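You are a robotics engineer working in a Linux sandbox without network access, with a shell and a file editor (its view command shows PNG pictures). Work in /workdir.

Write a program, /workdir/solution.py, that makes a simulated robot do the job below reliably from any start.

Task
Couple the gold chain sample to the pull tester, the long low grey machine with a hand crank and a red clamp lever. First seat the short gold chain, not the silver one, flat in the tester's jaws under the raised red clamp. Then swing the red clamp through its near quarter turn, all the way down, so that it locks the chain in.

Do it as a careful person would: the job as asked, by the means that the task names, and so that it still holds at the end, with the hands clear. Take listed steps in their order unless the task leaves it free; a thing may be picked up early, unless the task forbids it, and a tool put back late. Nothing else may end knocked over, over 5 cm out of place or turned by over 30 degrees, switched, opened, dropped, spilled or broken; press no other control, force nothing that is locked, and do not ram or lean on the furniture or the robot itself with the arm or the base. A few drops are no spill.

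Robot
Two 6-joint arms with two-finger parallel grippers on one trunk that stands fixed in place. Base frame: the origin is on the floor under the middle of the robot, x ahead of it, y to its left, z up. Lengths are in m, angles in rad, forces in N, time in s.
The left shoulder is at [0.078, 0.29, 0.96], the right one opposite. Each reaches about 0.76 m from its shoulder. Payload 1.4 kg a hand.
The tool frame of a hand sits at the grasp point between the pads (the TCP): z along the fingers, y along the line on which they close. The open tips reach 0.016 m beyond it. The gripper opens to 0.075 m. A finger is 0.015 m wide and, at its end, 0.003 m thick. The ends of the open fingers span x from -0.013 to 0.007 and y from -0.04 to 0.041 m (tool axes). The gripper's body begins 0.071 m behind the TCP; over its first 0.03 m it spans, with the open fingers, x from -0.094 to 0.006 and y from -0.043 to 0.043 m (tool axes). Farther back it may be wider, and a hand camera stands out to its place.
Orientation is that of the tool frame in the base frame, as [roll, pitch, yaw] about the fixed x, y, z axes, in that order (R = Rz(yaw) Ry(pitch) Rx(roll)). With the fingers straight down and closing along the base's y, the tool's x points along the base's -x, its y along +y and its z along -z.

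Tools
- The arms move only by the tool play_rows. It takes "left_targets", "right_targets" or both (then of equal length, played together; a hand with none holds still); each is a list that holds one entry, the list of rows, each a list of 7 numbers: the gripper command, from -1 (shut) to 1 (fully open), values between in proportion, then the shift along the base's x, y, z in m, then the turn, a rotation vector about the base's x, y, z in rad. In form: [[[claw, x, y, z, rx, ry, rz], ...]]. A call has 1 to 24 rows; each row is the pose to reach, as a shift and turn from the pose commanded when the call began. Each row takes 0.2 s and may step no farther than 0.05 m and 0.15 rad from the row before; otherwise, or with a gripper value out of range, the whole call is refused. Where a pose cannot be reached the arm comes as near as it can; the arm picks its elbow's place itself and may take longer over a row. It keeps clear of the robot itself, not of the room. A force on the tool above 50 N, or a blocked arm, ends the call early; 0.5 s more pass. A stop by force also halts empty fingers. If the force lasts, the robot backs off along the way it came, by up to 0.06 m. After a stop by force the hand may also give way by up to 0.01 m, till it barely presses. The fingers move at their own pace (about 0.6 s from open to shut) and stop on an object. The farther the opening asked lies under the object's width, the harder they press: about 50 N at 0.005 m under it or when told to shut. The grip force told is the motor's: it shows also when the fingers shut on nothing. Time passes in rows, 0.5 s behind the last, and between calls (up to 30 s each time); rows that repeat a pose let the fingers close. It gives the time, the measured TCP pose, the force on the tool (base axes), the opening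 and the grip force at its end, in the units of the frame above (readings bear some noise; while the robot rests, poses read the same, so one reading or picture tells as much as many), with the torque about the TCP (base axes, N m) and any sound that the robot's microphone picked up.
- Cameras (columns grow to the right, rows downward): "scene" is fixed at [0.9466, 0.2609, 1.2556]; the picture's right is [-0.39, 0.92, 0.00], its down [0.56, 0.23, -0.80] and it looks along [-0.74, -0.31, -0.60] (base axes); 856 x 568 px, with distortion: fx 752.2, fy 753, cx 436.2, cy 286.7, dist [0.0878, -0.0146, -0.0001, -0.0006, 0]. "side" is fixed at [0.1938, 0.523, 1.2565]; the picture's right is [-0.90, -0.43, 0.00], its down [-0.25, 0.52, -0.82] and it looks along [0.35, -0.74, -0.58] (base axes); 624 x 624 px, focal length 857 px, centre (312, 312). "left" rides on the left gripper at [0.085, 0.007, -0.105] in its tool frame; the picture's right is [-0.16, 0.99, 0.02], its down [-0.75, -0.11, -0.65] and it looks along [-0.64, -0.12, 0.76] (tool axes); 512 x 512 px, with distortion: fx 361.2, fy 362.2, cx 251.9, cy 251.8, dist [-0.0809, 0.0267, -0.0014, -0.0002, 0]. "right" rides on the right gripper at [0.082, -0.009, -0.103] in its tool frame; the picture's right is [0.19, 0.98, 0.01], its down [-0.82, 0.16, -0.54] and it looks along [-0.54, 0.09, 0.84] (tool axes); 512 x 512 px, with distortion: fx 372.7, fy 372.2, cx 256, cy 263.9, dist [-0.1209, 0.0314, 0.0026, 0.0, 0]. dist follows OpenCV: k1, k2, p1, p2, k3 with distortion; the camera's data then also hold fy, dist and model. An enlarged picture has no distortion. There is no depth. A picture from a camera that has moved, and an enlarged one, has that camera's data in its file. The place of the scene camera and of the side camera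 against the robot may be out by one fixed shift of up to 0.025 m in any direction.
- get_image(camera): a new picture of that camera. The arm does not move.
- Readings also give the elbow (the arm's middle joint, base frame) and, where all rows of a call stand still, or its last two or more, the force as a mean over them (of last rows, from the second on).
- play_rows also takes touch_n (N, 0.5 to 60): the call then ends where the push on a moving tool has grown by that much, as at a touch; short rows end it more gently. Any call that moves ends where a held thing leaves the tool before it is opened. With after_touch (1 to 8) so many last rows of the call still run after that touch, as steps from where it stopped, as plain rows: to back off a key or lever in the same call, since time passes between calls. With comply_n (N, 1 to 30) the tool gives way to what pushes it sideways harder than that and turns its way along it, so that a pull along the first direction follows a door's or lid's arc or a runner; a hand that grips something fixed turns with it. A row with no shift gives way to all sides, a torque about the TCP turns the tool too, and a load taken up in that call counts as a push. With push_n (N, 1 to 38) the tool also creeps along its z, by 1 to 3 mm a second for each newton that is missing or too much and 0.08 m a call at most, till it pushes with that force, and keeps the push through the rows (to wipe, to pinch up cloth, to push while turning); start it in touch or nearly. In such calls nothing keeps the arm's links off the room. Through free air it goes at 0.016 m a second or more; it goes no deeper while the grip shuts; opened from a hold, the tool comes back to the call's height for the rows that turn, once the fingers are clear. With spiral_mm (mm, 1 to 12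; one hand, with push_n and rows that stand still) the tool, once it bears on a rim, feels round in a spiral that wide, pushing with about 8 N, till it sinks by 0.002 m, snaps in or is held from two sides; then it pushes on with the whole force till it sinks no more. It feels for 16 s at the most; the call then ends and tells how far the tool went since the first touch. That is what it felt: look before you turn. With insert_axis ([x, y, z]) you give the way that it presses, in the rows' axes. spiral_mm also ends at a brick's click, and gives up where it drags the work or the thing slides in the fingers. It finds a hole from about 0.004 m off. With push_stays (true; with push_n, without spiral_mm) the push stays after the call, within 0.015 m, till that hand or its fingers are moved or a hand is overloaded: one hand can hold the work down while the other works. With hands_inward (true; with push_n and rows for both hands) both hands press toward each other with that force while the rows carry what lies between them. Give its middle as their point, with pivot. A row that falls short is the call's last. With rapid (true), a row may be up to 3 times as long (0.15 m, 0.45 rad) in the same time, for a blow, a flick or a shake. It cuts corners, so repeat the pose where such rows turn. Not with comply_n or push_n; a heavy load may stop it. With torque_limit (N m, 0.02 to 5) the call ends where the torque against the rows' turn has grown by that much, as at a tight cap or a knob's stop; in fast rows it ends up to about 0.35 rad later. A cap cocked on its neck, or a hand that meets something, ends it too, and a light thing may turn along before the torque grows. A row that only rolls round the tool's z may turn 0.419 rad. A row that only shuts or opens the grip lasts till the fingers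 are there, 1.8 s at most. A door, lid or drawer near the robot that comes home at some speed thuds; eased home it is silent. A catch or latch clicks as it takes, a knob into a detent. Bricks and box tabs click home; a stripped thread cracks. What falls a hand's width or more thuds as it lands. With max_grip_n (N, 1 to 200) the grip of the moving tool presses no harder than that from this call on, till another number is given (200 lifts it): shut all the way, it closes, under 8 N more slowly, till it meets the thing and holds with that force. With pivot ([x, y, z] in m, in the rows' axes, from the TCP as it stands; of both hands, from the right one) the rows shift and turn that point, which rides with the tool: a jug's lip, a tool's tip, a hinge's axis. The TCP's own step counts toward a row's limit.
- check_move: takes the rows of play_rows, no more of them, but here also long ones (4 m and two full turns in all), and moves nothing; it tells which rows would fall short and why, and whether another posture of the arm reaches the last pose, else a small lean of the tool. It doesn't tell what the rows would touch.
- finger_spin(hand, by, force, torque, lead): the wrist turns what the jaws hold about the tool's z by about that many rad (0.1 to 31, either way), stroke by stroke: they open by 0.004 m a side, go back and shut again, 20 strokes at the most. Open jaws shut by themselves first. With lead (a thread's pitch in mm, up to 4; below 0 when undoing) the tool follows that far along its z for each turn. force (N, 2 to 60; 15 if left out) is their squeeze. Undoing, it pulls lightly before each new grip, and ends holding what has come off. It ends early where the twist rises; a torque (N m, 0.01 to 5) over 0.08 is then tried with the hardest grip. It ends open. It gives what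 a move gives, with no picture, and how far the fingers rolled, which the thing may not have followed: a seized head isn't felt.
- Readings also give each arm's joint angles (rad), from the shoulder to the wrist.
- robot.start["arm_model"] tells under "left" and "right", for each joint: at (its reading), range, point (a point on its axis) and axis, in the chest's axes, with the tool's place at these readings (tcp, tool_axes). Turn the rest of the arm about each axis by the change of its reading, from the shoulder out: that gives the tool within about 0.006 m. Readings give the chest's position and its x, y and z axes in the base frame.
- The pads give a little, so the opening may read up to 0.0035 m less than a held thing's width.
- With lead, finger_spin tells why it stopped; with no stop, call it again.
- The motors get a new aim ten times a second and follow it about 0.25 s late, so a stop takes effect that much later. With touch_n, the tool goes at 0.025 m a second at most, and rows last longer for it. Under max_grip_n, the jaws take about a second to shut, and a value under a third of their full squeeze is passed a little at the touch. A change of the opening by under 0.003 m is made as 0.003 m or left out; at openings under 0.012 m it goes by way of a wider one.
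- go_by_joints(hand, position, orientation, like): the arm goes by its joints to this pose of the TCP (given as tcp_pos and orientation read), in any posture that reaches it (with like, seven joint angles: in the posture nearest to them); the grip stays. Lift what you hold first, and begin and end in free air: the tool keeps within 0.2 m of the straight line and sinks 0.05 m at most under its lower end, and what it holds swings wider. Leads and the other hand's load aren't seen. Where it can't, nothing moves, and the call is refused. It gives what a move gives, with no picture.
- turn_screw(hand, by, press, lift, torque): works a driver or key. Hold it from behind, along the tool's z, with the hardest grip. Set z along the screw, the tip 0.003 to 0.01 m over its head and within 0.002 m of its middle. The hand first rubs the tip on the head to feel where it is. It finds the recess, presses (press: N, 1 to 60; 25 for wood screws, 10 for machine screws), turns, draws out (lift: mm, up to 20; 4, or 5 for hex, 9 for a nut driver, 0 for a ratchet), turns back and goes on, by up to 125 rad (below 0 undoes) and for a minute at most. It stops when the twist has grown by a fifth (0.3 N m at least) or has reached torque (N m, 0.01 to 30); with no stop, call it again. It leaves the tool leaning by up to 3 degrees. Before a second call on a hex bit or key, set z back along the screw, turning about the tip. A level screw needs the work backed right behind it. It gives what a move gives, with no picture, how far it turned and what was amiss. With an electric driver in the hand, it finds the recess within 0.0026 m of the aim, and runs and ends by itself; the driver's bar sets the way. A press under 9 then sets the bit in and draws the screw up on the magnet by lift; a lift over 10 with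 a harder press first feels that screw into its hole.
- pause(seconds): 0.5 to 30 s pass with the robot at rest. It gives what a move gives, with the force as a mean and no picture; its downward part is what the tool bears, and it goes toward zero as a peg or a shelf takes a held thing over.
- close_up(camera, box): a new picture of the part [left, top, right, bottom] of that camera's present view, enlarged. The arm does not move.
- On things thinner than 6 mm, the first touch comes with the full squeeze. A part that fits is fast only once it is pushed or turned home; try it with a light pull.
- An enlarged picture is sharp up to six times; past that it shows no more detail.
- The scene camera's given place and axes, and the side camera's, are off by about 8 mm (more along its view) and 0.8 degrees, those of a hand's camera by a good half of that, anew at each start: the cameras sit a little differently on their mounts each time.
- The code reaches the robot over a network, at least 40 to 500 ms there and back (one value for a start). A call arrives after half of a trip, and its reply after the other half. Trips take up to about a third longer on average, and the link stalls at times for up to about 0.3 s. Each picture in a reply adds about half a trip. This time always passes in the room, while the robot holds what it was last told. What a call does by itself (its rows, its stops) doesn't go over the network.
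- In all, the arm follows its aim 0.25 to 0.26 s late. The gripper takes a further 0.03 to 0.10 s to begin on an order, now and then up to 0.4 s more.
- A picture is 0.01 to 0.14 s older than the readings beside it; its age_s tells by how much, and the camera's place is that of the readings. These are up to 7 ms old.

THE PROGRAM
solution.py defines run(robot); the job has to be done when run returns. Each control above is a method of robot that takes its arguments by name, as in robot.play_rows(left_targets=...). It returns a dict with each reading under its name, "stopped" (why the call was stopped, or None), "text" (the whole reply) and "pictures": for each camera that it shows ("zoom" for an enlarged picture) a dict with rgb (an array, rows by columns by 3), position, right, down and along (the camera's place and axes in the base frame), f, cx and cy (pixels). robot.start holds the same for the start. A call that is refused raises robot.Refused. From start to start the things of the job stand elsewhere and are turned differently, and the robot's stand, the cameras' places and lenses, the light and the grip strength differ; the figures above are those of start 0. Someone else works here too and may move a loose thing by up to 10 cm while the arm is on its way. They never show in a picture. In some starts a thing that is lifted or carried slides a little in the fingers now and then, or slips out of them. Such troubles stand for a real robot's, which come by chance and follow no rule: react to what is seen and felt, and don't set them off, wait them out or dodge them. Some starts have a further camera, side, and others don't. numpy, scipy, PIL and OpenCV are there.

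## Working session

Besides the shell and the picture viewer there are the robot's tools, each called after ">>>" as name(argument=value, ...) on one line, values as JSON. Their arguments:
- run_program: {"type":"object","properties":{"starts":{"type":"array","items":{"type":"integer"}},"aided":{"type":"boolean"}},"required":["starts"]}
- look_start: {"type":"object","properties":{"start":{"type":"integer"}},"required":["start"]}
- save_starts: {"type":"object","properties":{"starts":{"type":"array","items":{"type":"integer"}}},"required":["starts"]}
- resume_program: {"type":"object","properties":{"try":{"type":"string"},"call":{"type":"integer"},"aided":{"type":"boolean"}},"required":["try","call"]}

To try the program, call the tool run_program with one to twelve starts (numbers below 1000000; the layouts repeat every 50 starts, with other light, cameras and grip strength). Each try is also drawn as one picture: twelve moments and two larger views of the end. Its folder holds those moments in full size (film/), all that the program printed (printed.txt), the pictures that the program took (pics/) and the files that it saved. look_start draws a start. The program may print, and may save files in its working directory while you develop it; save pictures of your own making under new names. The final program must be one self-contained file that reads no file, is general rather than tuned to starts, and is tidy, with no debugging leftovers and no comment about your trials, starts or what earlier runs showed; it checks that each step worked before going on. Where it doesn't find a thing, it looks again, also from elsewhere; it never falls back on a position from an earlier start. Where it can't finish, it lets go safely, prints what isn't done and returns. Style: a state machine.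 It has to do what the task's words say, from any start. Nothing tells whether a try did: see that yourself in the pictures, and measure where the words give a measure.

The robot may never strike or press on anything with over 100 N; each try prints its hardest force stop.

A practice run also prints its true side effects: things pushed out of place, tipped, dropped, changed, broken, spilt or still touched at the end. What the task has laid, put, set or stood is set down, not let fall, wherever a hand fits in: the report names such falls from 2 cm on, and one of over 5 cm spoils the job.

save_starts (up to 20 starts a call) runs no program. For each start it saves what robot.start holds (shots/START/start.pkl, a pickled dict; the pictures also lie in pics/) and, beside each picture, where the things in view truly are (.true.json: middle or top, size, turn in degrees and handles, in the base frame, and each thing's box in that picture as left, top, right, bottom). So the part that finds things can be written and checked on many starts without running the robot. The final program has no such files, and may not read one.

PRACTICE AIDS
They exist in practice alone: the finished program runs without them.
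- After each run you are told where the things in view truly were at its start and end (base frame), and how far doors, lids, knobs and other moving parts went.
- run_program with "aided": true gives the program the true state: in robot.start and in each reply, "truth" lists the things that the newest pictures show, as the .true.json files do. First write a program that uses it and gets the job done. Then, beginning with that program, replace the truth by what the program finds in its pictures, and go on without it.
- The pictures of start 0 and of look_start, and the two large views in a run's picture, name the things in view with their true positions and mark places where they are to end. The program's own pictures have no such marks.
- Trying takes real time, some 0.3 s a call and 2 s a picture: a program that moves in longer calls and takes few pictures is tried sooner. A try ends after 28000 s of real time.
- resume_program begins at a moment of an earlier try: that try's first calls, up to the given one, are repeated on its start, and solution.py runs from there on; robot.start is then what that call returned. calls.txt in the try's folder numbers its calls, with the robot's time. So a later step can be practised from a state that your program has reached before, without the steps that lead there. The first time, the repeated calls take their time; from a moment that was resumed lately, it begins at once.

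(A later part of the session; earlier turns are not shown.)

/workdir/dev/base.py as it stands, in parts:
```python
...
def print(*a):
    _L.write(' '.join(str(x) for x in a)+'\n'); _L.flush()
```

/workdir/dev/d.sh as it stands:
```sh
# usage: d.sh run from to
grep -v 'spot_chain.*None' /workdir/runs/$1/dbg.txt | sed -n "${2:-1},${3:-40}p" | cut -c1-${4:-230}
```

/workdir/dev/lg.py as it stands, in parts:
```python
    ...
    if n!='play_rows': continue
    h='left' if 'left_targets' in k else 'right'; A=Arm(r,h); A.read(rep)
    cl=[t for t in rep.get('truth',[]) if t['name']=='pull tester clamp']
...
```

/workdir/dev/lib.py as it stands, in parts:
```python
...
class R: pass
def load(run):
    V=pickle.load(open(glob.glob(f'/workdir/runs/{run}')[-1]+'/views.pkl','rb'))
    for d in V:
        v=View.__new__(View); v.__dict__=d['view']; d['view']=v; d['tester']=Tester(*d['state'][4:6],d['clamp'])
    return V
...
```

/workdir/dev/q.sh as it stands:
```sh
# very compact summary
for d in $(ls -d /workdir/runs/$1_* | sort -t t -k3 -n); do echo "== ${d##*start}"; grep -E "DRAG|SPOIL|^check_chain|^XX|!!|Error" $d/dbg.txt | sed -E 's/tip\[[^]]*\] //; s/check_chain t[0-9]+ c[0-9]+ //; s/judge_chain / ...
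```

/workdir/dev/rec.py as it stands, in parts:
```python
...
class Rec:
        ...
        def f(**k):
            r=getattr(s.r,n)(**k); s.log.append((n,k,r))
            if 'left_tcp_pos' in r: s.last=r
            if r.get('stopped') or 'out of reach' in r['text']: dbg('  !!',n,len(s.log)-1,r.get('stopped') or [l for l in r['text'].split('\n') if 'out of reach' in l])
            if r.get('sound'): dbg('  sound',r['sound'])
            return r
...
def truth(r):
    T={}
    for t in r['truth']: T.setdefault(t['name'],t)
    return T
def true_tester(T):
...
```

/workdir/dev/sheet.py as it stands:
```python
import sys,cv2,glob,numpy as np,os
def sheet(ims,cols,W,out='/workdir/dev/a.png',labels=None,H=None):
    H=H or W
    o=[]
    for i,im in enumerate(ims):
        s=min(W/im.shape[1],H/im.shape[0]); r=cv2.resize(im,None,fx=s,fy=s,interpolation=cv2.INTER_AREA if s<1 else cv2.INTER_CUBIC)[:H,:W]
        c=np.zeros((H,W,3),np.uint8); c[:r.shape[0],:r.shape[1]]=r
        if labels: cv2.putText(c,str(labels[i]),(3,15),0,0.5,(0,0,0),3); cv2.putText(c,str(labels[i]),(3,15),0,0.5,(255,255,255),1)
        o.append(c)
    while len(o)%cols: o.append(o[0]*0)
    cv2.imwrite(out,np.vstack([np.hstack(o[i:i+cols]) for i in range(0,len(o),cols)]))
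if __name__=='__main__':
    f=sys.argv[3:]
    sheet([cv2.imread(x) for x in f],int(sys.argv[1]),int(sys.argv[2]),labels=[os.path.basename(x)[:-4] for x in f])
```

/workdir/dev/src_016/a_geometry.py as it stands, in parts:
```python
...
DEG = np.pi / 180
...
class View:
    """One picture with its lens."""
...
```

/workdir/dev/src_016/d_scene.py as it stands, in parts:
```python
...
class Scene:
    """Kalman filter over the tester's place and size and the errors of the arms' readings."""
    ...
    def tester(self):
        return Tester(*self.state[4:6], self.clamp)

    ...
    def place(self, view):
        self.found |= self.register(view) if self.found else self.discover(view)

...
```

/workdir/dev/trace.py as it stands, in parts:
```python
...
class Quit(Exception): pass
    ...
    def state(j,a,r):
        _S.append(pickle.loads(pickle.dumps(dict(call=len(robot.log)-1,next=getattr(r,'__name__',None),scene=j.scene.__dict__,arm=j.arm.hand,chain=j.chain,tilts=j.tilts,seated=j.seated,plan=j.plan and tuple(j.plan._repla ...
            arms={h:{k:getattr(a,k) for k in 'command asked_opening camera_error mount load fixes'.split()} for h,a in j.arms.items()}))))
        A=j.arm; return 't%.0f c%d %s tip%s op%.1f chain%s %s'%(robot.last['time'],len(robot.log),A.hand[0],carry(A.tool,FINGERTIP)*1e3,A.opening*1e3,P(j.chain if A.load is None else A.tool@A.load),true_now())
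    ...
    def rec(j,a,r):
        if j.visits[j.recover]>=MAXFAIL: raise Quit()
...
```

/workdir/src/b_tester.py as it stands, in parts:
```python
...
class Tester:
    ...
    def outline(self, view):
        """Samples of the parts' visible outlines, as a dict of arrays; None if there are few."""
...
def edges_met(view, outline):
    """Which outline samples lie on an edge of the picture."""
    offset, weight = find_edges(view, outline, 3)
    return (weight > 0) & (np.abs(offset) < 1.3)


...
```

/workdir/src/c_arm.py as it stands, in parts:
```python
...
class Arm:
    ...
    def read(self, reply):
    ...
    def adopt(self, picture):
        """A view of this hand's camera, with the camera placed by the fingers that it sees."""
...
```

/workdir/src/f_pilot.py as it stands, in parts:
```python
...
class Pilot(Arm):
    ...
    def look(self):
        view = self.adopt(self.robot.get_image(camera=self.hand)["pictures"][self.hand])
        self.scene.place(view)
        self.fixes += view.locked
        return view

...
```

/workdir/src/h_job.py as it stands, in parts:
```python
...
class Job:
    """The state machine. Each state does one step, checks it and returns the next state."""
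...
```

```bash
cd /workdir && sh dev/q.sh 026 150 8; cat runs/026_start31/printed.txt | head; grep -c . runs/026_start31/dbg.txt
```

```text
== 27
r chain(1.9 -0.9 2.7 90) TRUE (2.6 -1.4 2.3 91) h5
== 28
r chain(0.0 2.1 2.8 90) TRUE (-0.3 0.7 2.9 91) h6
== 29
r chain(1.9 1.2 2.7 90) TRUE (2.5 1.0 3.1 90) h5
== 30
r chain(2.7 -0.4 3.1 89) TRUE (3.8 -0.7 3.6 90) h7
== 31
r chain(2.1 -1.7 3.2 90) TRUE (2.0 -2.7 3.3 92) h6
== 32
l chain(2.1 0.0 3.1 88) TRUE (2.1 -0.2 2.9 88) h6
== 33
r chain(0.5 -1.0 3.3 93) TRUE (-0.3 -2.4 3.6 93) h7
== 34
l chain(2.3 1.9 3.0 91) TRUE (3.0 2.2 3.0 92) h6
== 35
r chain(2.1 0.0 3.1 88) TRUE (2.3 -0.5 2.9 89) h7
== 36
l chain(-0.9 -1.5 3.0 90) TRUE (-0.2 -0.3 2.9 90) h6
== 37
r chain(2.8 0.9 2.9 90) TRUE (2.0 0.3 2.6 91) h6
== 38
r chain(1.0 1.9 2.7 90) TRUE (0.0 1.3 3.1 90) h5
Done: the gold chain lies in the jaws and the red clamp is down on it.
42
```

View /workdir/runs/026_start31/film.png

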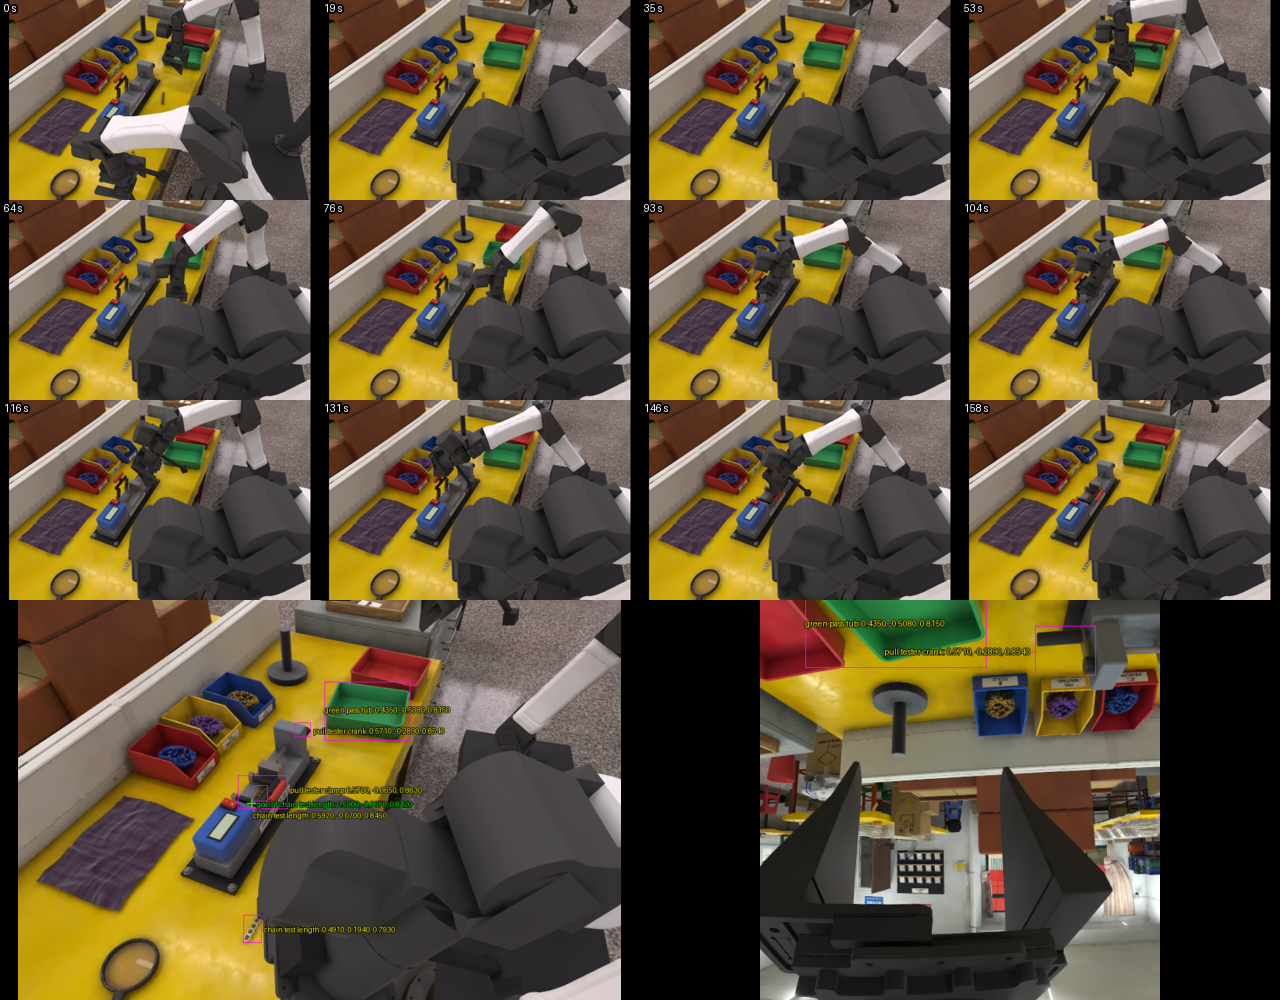

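```bash
cd /workdir && sh dev/d.sh 026_start31 1 45 220
```

```text
find_tester t8 c3 l tip[-343.3  409.1  229.2] op75.0 chainNone TRUE (-121.4 -103.8 -48.7 109) h7
   read_clamp False lock0 80.0
   read_clamp True lock1 79.5
check_clamp t22 c8 r tip[-63.6 -17.3 149.9] op75.0 chainNone TRUE (-121.4 -103.8 -48.7 109) h7
   spot_chain v0 lock0 (-84.8 -176.7 -49.2 109)
   spot_chain v1 lock1 (-121.3 -102.5 -49.0 109)
find_chain t38 c14 r tip[-117.3 -212.5   38.4] op75.0 chain(-121.3 -102.5 -49.0 109) TRUE (-121.4 -103.8 -48.7 109) h7
   judge_chain plan r 0.49 pitch 15 off 0 roll 0 -> -20 at (0.0 0.0 5.3 90)
   spot_chain v2 lock1 (-122.6 -101.4 -49.0 110)
reach_chain t47 c18 r tip[-119.1 -104.1  -23.9] op32.0 chain(-122.6 -101.4 -49.0 110) TRUE (-180.5 -66.6 -48.7 110) h7
   spot_chain v4 lock1 (-198.8 -55.4 -49.0 110)
   spot_chain v5 lock1 (-199.3 -54.7 -49.1 110)
find_chain t59 c23 r tip[-198.2  -82.2   40.5] op75.0 chain(-199.3 -54.7 -49.1 110) TRUE (-197.6 -56.2 -48.7 110) h7
   judge_chain plan r 0.49 pitch 15 off 0 roll 0 -> -20 at (0.0 0.0 5.3 90)
   spot_chain v6 lock0 (-199.6 -52.6 -49.1 110)
   spot_chain v7 lock0 (-200.3 -51.8 -49.1 110)
reach_chain t67 c27 r tip[-196.9  -53.1  -26. ] op32.5 chain(-200.3 -51.8 -49.1 110) TRUE (-197.6 -56.2 -48.7 110) h7
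   touch_down [ 0.3 -0.2  2.1 -0.  -0.1 -0.1] F[1.  0.  5.3] strain 11.1 TRUE (-197.6 -56.2 -48.7 110) h7
   touch_down [-1.1 -0.6  1.8 -0.1  0.3 -0. ] F[ 0.2 -0.8  7.8] strain 14.8 TRUE (-197.6 -56.2 -48.7 110) h7
   gauge_load v8 lock0 slid -1.8 (-202.5 -57.5 -16.9 109) TRUE (-201.4 -58.6 -19.7 109) h7
pick_chain t82 c36 r tip[-203.2  -55.8  -18.6] op12.6 chain(-202.5 -57.5 -16.9 109) TRUE (-201.4 -58.6 -19.7 109) h7
   gauge_load v9 lock1 slid -2.1 (-19.7 3.3 53.4 90) TRUE (-18.5 1.2 53.3 90) h12
carry_chain t87 c39 r tip[-19.1   5.4  51.8] op12.6 chain(-19.7 3.3 53.4 90) TRUE (-18.5 1.2 53.3 90) h12
   touch_down [ 1.6  1.3  0.8  0.4 -0.4  0.1] F[-10.6  -4.8   0.5] strain 11.9 TRUE (-0.2 -0.9 6.3 90) h12
   slide [-0.5  0.1  0.7 -0.1 -0.2  0.1] F[-5.4 -2.4  1.9] strain [ 1.1  2.2 12.2] TRUE (-2.0 -3.1 6.3 90) h12
lay_chain t109 c53 r tip[-19.5   0.8  52.3] op20.6 chain(-3.9 0.1 6.0 90) TRUE (2.0 -2.7 3.3 92) h6
   spot_chain v10 lock1 (2.1 -1.7 3.2 90)
check_chain t109 c54 r tip[-18.2  -1.1  51.4] op20.6 chain(2.1 -1.7 3.2 90) TRUE (2.0 -2.7 3.3 92) h6
   read_clamp True lock1 79.5
   spot_chain v11 lock1 (1.8 -2.7 3.2 92)
check_clamp t116 c57 r tip[-81.7 -40.   97.7] op74.9 chain(1.8 -2.7 3.2 92) TRUE (2.0 -2.7 3.3 92) h6
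   read_clamp True lock1 79.5
reach_handle t125 c61 r tip[ 58.   -0.3 117.5] op0.0 chain(1.8 -2.7 3.2 92) TRUE (2.0 -2.7 3.3 92) h6
swing_clamp t149 c77 r tip[-37.5  -2.7  52.9] op0.0 chain(1.8 -2.7 3.2 92) TRUE (2.0 -2.7 3.3 92) h7
   swing_clamp [35. 60.]
   read_clamp True lock1 0.0
check_clamp t153 c80 r tip[-76.9 -39.4  96.7] op74.6 chain(1.8 -2.7 3.2 92) TRUE (2.0 -2.7 3.3 92) h7
finish t158 c81 r tip[-250.1 -368.5  275.7] op74.6 chain(1.8 -2.7 3.2 92) TRUE (2.0 -2.7 3.3 92) h7
SWING 3N:75/80(12,3) 3N:75/80(12,3) 5N:75/80(11,3) 6N:74/80(11,3) 8N:74/79(10,3) 9N:73/79(9,4) 10N:70/76(8,4) 11N:66/73(8,4) 12N:59/65(8,5) 11N:49/53(10,6) 10N:15/14(13,-3) 3N:15/14(14,-3) 5N:15/14(13,-3) 6N:12/10(13,-2)
heard [(75, 'heard: click')]
```

```bash
cd /workdir && cat dev/lib.py; cat dev/rec.py; ls runs/026_start31 runs/026_start31/pics | head -60; grep -c "read_clamp False" runs/0{17,18,26}_*/dbg.txt | grep -v ":0"
```

```text
import sys,pickle,time,glob
sys.path.insert(0,'/workdir/dev')
from sheet import sheet
exec(''.join(open(f).read() for f in sorted(glob.glob('/workdir/src/*.py'))))
np.set_printoptions(precision=2,suppress=True,linewidth=200)
class R: pass
def load(run):
    V=pickle.load(open(glob.glob(f'/workdir/runs/{run}')[-1]+'/views.pkl','rb'))
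    for d in V:
        v=View.__new__(View); v.__dict__=d['view']; d['view']=v; d['tester']=Tester(*d['state'][4:6],d['clamp'])
    return V
def topim(P,k=3):
    a=np.clip(np.exp(P.colour)-15,0,255)[...,::-1]*(0.6+0.4*P.seen[...,None]); b=np.repeat(np.clip(P.texture*300,0,255)[...,None],3,2); b[P.seen==0]=(80,0,0)
    return cv2.resize(np.vstack([a,b]).astype(np.uint8),None,fx=k,fy=k,interpolation=cv2.INTER_NEAREST)
def restore(run,call):
    L=pickle.load(open(f'/workdir/runs/{run}/log.pkl','rb')); r=R(); r.start=L[0][2]; job=Job(r)
    S=[s for s in pickle.load(open(f'/workdir/runs/{run}/states.pkl','rb')) if s['call']<=call][-1]
    job.scene.__dict__.update(S['scene']); job.arm=job.arms[S['arm']]; job.chain,job.tilts,job.seated=S['chain'],S['tilts'],S['seated']
    if S['plan']: job.plan=Plan(*S['plan']); job.plan=job.plan._replace(arm=job.arms[job.plan.arm])
    while 'left_tcp_pos' not in L[call][2]: call-=1
    for h,a in job.arms.items(): a.__dict__.update(S['arms'][h]); a.read(L[call][2])
    return job,L


# ======== dev wrapper
import pickle, builtins, time as _time, traceback
np.set_printoptions(precision=1,suppress=True,linewidth=200)
_L=open('dbg.txt','w')
def dbg(*a): _L.write(' '.join(str(x) for x in a)+'\n'); _L.flush()
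U6=np.r_[[1e3]*3,[1/DEG]*3]
class Rec:
    def __init__(s,robot): s.r=robot; s.log=[('start',{},robot.start)]; s.start=robot.start; s.Refused=robot.Refused; s.last=robot.start
    def __getattr__(s,n):
        def f(**k):
            r=getattr(s.r,n)(**k); s.log.append((n,k,r))
            if 'left_tcp_pos' in r: s.last=r
            if r.get('stopped') or 'out of reach' in r['text']: dbg('  !!',n,len(s.log)-1,r.get('stopped') or [l for l in r['text'].split('\n') if 'out of reach' in l])
            if r.get('sound'): dbg('  sound',r['sound'])
            return r
        return f
    def save(s): pickle.dump(s.log,open('log.pkl','wb'))
def truth(r):
    T={}
    for t in r['truth']: T.setdefault(t['name'],t)
    return T
def true_tester(T):
    J=np.array(T['pull tester jaws']['top'])
    M=[[0,0,0],[37.1,0,16.1]]; X=[J,T['pull tester clamp']['pivot']]
    for n,m in (('crank',[3,-184.1,47.4]),('power switch',[13.1,85.1,49.5])):
        if 'pull tester '+n in T: M.append(m); X.append(T['pull tester '+n]['pivot'])
    M=np.array(M)/1e3; X=np.array(X); m=M[:,0]+1j*M[:,1]; x=X[:,0]+1j*X[:,1]
    c=T['chain test length']
    k=((x-x.mean())*np.conj(m-m.mean())).sum(); den=(abs(m-m.mean())**2).sum()
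    k0=(c['size'][0]/.082+T['pull tester jaws']['size'][0]/.088)/2*np.exp(1j*np.radians(T['pull tester jaws']['yaw']+90))
    k=(k+k0*0.005)/(den+0.005)
    o=x.mean()-k*m.mean()
    sz,z=np.polyfit(np.r_[M[:,2],-.0486],np.r_[X[:,2],c['foot_top_z'][0]],1)
    return np.array([o.real,o.imag,z,np.angle(k),abs(k),sz])
runs/026_start31:
calls.txt
dbg.txt
film
film.png
log.pkl
pics
printed.txt
solution.py
states.pkl
views.pkl

runs/026_start31/pics:
000_left.json
000_left.png
000_right.json
000_right.png
000_scene.json
000_scene.png
000_side.json
000_side.png
005_left.json
005_left.png
009_right.json
009_right.png
013_left.json
013_left.png
017_right.json
017_right.png
020_right.json
020_right.png
022_right.json
022_right.png
026_right.json
026_right.png
029_right.json
029_right.png
032_right.json
032_right.png
034_right.json
034_right.png
046_right.json
046_right.png
049_right.json
049_right.png
068_right.json
068_right.png
073_right.json
073_right.png
075_right.json
075_right.png
100_right.json
100_right.png
runs/018_start9/dbg.txt:1
runs/026_start30/dbg.txt:1
runs/026_start31/dbg.txt:1
runs/026_start32/dbg.txt:1
runs/026_start35/dbg.txt:1
```

```bash
cd /workdir && for r in 018_start9 026_start30 026_start32 026_start35; do echo == $r; sh dev/d.sh $r 1 8 150; done; cat runs/026_start31/pics/005_left.json | head -c 900; ls dev; cat dev/sheet.py
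```

```text
== 018_start9
find_tester t8 c3 l tip[-303.2  435.4  169.5] op75.0 chainNone TRUE (-152.6 82.8 -52.1 69) h7
   read_clamp False lock0 80.0
   read_clamp True lock1 79.5
check_clamp t18 c8 r tip[-77.8 -28.  105.9] op75.0 chainNone TRUE (-152.6 82.8 -52.1 69) h7
   spot_chain v0 lock1 (-147.8 79.6 -51.3 70)
   spot_chain v1 lock1 (-148.9 81.0 -51.4 69)
find_chain t28 c13 l tip[-195.3   83.1   41.4] op75.0 chain(-148.9 81.0 -51.4 69) TRUE (-152.6 82.8 -52.1 69) h7
   judge_chain plan r 0.60 pitch 15 off 0 roll 0 -> -25 at (0.0 0.0 5.8 90)
== 026_start30
find_tester t6 c3 l tip[-214.9  598.2  270.1] op75.0 chainNone TRUE (-208.8 360.5 -47.4 166) h6
   read_clamp False lock0 80.0
   read_clamp True lock1 79.5
check_clamp t16 c8 l tip[-51.5  54.7 110.6] op75.0 chainNone TRUE (-208.8 360.5 -47.4 166) h6
   spot_chain v2 lock0 (-213.2 360.9 -47.3 166)
   spot_chain v3 lock0 (-212.2 358.9 -47.3 167)
find_chain t38 c18 l tip[-230.   368.7   50.9] op75.0 chain(-212.2 358.9 -47.3 167) TRUE (-208.8 360.5 -47.4 166) h6
   judge_chain plan r 0.68 pitch 5 off 0 roll -5 -> -20 at (0.0 0.0 5.2 90)
== 026_start32
find_tester t7 c3 l tip[-304.6  458.8  303.1] op74.9 chainNone TRUE (-130.4 359.1 -46.1 15) h7
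   read_clamp True lock1 81.0
check_clamp t11 c6 l tip[-99.4  11.6 110.9] op74.9 chainNone TRUE (-130.4 359.1 -46.1 15) h7
   spot_chain v2 lock1 (-129.8 357.0 -46.1 15)
   spot_chain v3 lock0 (-129.7 356.1 -46.1 15)
find_chain t31 c17 l tip[-149.1  354.8   51.9] op74.9 chain(-129.7 356.1 -46.1 15) TRUE (-130.4 359.1 -46.1 15) h7
   judge_chain plan l 0.86 pitch 20 off 0 roll 0 -> 30 at (0.0 0.0 5.9 90)
   spot_chain v4 lock0 (-128.6 357.0 -46.1 16)
== 026_start35
find_tester t8 c3 l tip[-332.5  430.6  324.7] op75.2 chainNone TRUE (-226.3 -158.4 -47.1 42) h6
   read_clamp True lock1 79.5
check_clamp t12 c6 l tip[-68.8  38.2 112.9] op75.2 chainNone TRUE (-226.3 -158.4 -47.1 42) h6
   spot_chain v1 lock1 (-201.2 -133.2 -47.1 53)
   spot_chain v2 lock1 (-227.4 -159.9 -47.2 42)
find_chain t25 c14 r tip[-214.2 -133.2   66.5] op75.2 chain(-227.4 -159.9 -47.2 42) TRUE (-226.3 -158.4 -47.1 42) h6
   judge_chain plan r 0.56 pitch 10 off 0 roll 0 -> -25 at (0.0 0.0 5.6 90)
   spot_chain v3 lock0 (-226.4 -159.5 -47.2 42)
{"position": [0.3576, 0.0079, 1.0203], "right": [0.2561, 0.9568, 0.1382], "down": [0.1179, -0.1728, 0.9779], "along": [0.9595, -0.2341, -0.157], "f": 349.9, "cx": 251.6, "cy": 254.2, "fy": 349.3, "dist": [-0.1065, 0.0247, 0.0007, 0.0001, 0], "model": "radial", "age_s": 0.041}V.pkl
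V2.pkl
a.png
b.png
base.py
d.sh
e1.py
e2.py
e3.py
e4.py
e5.py
e6.py
e7.py
e8.py
ed.py
em.py
lg.py
lib.py
m_left.png
m_scene.png
m_side.png
mk.sh
mont.py
parts.pkl
q.sh
r.py
rec.py
res.pkl
s.sh
sheet.py
src_016
summ.py
t1.py
t10.py
t11.py
t12.py
t13.py
t14.py
t15.py
t16.py
t17.py
t18.py
t2.py
t3.py
t4.py
t5.py
t6.py
t7.py
t8.py
t9.py
tips.pkl
tr.py
trace.py
vis0.py
import sys,cv2,glob,numpy as np,os
def sheet(ims,cols,W,out='/workdir/dev/a.png',labels=None,H=None):
    H=H or W
    o=[]
    for i,im in enumerate(ims):
        s=min(W/im.shape[1],H/im.shape[0]); r=cv2.resize(im,None,fx=s,fy=s,interpolation=cv2.INTER_AREA if s<1 else cv2.INTER_CUBIC)[:H,:W]
        c=np.zeros((H,W,3),np.uint8); c[:r.shape[0],:r.shape[1]]=r
        if labels: cv2.putText(c,str(labels[i]),(3,15),0,0.5,(0,0,0),3); cv2.putText(c,str(labels[i]),(3,15),0,0.5,(255,255,255),1)
        o.append(c)
    while len(o)%cols: o.append(o[0]*0)
    cv2.imwrite(out,np.vstack([np.hstack(o[i:i+cols]) for i in range(0,len(o),cols)]))
if __name__=='__main__':
    f=sys.argv[3:]
    sheet([cv2.imread(x) for x in f],int(sys.argv[1]),int(sys.argv[2]),labels=[os.path.basename(x)[:-4] for x in f])
```

```bash
cd /workdir && cat > dev/replay.py <<'EOF'
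from lib import *
import json,os,re
src=open('/workdir/dev/rec.py').read()
exec(src[src.index('def truth'):])
def pic(run,name):
    d=json.load(open(f'/workdir/runs/{run}/pics/{name}.json')); d['rgb']=cv2.imread(f'/workdir/runs/{run}/pics/{name}.png')[...,::-1]; return d
def overlay(view,scene):
    im=view.rgb[...,::-1].copy(); o=scene.tester.outline(view)
    if o:
        m=edges_met(view,o)
        for p,k in zip(o['pixels'],m): cv2.circle(im,tuple(p.round().astype(int)),1,(0,255,0) if k else (255,0,255),-1)
    return im
def replay(run,n=99,verbose=True):
    L=pickle.load(open(f'/workdir/runs/{run}/log.pkl','rb')); r=R(); r.start=L[0][2]; job=Job(r)
    names=sorted(f[:-5] for f in os.listdir(f'/workdir/runs/{run}/pics') if f.endswith('.json') and 'true' not in f)
    T=true_tester(truth(r.start)); out=[]
    acc=Scene.accept; last=[]
    def accept(s,view,fits,a,b): last[:]=[(round(float(f[0]),2),int(f[1])) for f in fits]; return acc(s,view,fits,a,b)
    job.scene.accept=lambda *a: accept(job.scene,*a)
    def note(name,v):
        last.clear(); t=time.time(); job.scene.place(v); out.append((name,v,overlay(v,job.scene),job.scene.state.copy(),max(last,key=lambda f:f[0]*f[1]) if last else None))
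        if verbose: print(name,int(v.locked),(job.scene.state[:6]-T)*[1e3,1e3,1e3,1/DEG,100,100],sorted(last)[-3:],len(last),'%.1fs'%(time.time()-t))
    for name in [x for x in names if x.startswith('000')]:
        c=name[4:]; note(name,job.arms[c].adopt(pic(run,name)) if c in job.arms else View(pic(run,name)))
    later=[x for x in names if not x.startswith('000')]
    k=0
    for nm,kw,rep in L[1:]:
        if nm=='get_image':
            if k>=n: break
            a=job.arms[kw['camera']]; note(later[k],a.adopt(pic(run,later[k]))); k+=1
        else:
            h='left' if 'left_targets' in kw or kw.get('hand')=='left' else 'right'; job.arms[h].read(rep)
    return job,out,T
if __name__=='__main__':
    ims=[];lab=[]
    for run in sys.argv[2:]:
        print(run); job,out,T=replay(run,int(sys.argv[1]))
        for h in ('left','right'): print(h,job.scene.state[Scene.ARM[h]]*np.r_[[1/DEG]*6,[1e3]*3,[1/DEG]*3])
        ims+=[o[2] for o in out if not o[0].startswith('000')]; lab+=[run+o[0] for o in out if not o[0].startswith('000')]
    sheet(ims,3,430,labels=lab)
EOF
export OMP_NUM_THREADS=1; cd dev && python replay.py 3 026_start31 018_start9 026_start30
```

```text
026_start31Traceback (most recent call last):
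  File "/workdir/dev/replay.py", line 37, in <module>
    print(run); job,out,T=replay(run,int(sys.argv[1]))
                          ~~~~~~^^^^^^^^^^^^^^^^^^^^^^
  File "/workdir/dev/replay.py", line 24, in replay
    c=name[4:]; note(name,job.arms[c].adopt(pic(run,name)) if c in job.arms else View(pic(run,name)))
                ~~~~^^^^^^^^^^^^^^^^^^^^^^^^^^^^^^^^^^^^^^^^^^^^^^^^^^^^^^^^^^^^^^^^^^^^^^^^^^^^^^^^^
  File "/workdir/dev/replay.py", line 21, in note
    last.clear(); t=time.time(); job.scene.place(v); out.append((name,v,overlay(v,job.scene),job.scene.state.copy(),max(last,key=lambda f:f[0]*f[1]) if last else None))
                                                                        ~~~~~~~^^^^^^^^^^^^^
  File "/workdir/dev/replay.py", line 8, in overlay
    im=view.rgb[...,::-1].copy(); o=scene.tester.outline(view)
                                    ~~~~~~~~~~~~~~~~~~~~^^^^^^
  File "<string>", line 212, in outline
TypeError: 'NoneType' object is not subscriptable
```

View /workdir/dev/a.png

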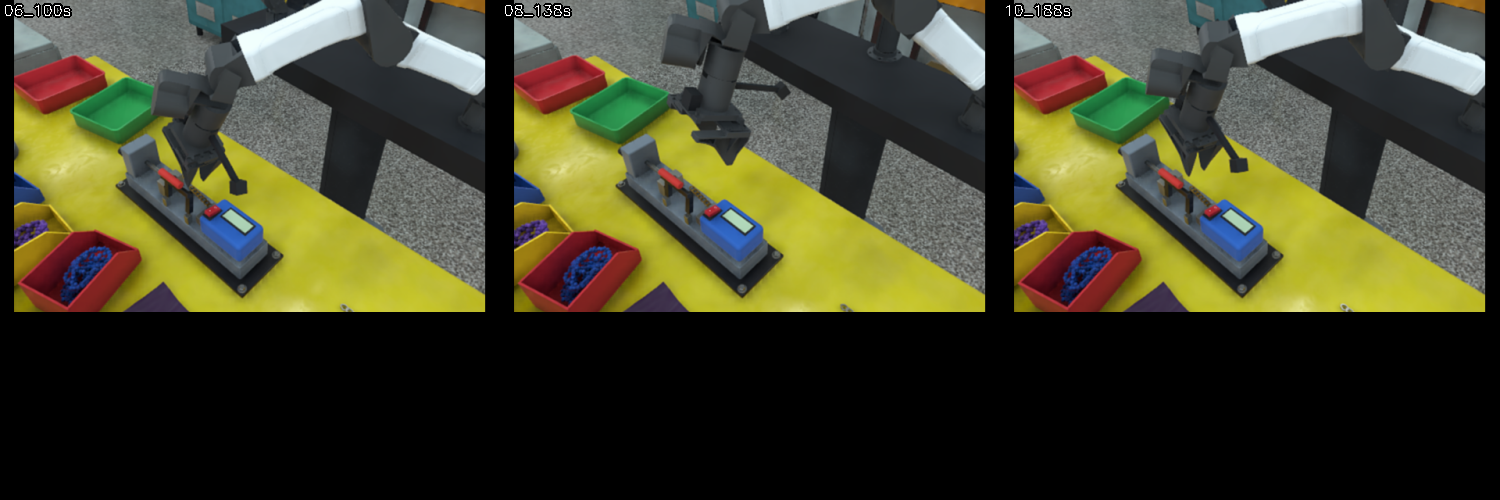

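```bash
cd /workdir/dev && sed -i 's/o=scene.tester.outline(view)$/o=view.pose is not None and scene.tester.outline(view)/' replay.py && export OMP_NUM_THREADS=1 && python replay.py 3 026_start31 018_start9 026_start30
```

```text
026_start31
000_left 0 [-590.28   67.08 -841.68    5.82   -4.61   -8.1 ] [] 0 0.0s
000_right 0 [-590.28   67.08 -841.68    5.82   -4.61   -8.1 ] [] 0 0.0s
000_scene 0 [-590.28   67.08 -841.68    5.82   -4.61   -8.1 ] [(0.3, 58), (0.31, 85), (0.33, 86)] 30 2.0s
000_side 1 [19.98 26.88 43.06 -0.12 -5.27 -5.91] [(0.94, 369)] 1 0.1s
005_left 0 [19.98 26.88 43.06 -0.12 -5.27 -5.91] [(0.3, 132), (0.31, 132), (0.31, 135)] 28 2.6s
009_right 1 [ 4.79  4.7  -0.52  0.37  0.25 -0.17] [(0.17, 78), (0.19, 72), (0.9, 351)] 5 0.4s
013_left 0 [ 4.79  4.7  -0.52  0.37  0.25 -0.17] [(0.13, 42), (0.21, 65), (0.47, 141)] 4 0.3s
left [0. 0. 0. 0. 0. 0. 0. 0. 0. 0. 0. 0.]
right [-0.08 -0.11 -0.09 -0.39 -0.55  4.02 -0.06  0.14 -0.12 -0.03  0.04  0.21]
018_start9
000_left 0 [-573.18   57.68 -928.13    4.18   -7.49  -15.43] [] 0 0.0s
000_right 0 [-573.18   57.68 -928.13    4.18   -7.49  -15.43] [] 0 0.0s
000_scene 1 [-22.64 -28.45  51.31   0.62  -8.27 -11.41] [(0.89, 222)] 1 1.5s
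000_side 1 [ 7.41  6.83 17.49  0.35 -2.55 -4.64] [(0.37, 130), (0.5, 178), (0.86, 310)] 5 0.3s
005_left 0 [ 7.41  6.83 17.49  0.35 -2.55 -4.64] [(0.22, 98), (0.23, 105), (0.25, 109)] 4 0.4s
009_right 1 [-6.97 -0.05  4.21  0.37 -2.1  -3.35] [(0.29, 132), (0.89, 403)] 2 0.2s
013_left 1 [-2.22  0.74  1.5  -0.03 -1.86 -2.94] [(0.3, 99), (0.88, 313)] 2 0.2s
left [ 0.18 -0.56 -0.36 -1.94 -1.2   3.96  0.51 -0.72 -0.32  0.01 -0.4  -0.17]
right [-0.19  0.58  0.23  0.63  1.07  0.13 -1.12  0.4   0.47  0.29  0.42 -0.02]
026_start30
000_left 0 [-470.26  196.04 -832.38    4.28   -5.01   -4.17] [] 0 0.0s
000_right 0 [-470.26  196.04 -832.38    4.28   -5.01   -4.17] [(0.0, 0), (0.0, 0), (0.0, 0)] 15 0.0s
000_scene 1 [ 6.34  4.87 28.21  0.51 -3.23 -2.49] [(0.76, 199)] 1 0.1s
000_side 1 [ 13.97 -12.18   9.9    0.33  -1.43  -0.77] [(0.18, 57), (0.32, 104), (0.95, 308)] 3 0.2s
005_right 0 [ 13.97 -12.18   9.9    0.33  -1.43  -0.77] [(0.2, 89), (0.21, 95), (0.21, 95)] 4 0.4s
009_left 1 [ 5.55  5.21  4.85  0.17 -1.2  -1.06] [(0.27, 122), (0.31, 141), (0.9, 384)] 3 0.4s
012_left 1 [ 7.61  4.18  3.13 -0.05 -0.58 -0.63] [(0.89, 249)] 1 0.1s
left [-0.15  0.18 -0.14 -1.59  0.79 -0.56 -0.21 -0.8  -0.39  0.11  0.15  0.08]
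right [0. 0. 0. 0. 0. 0. 0. 0. 0. 0. 0. 0.]
```

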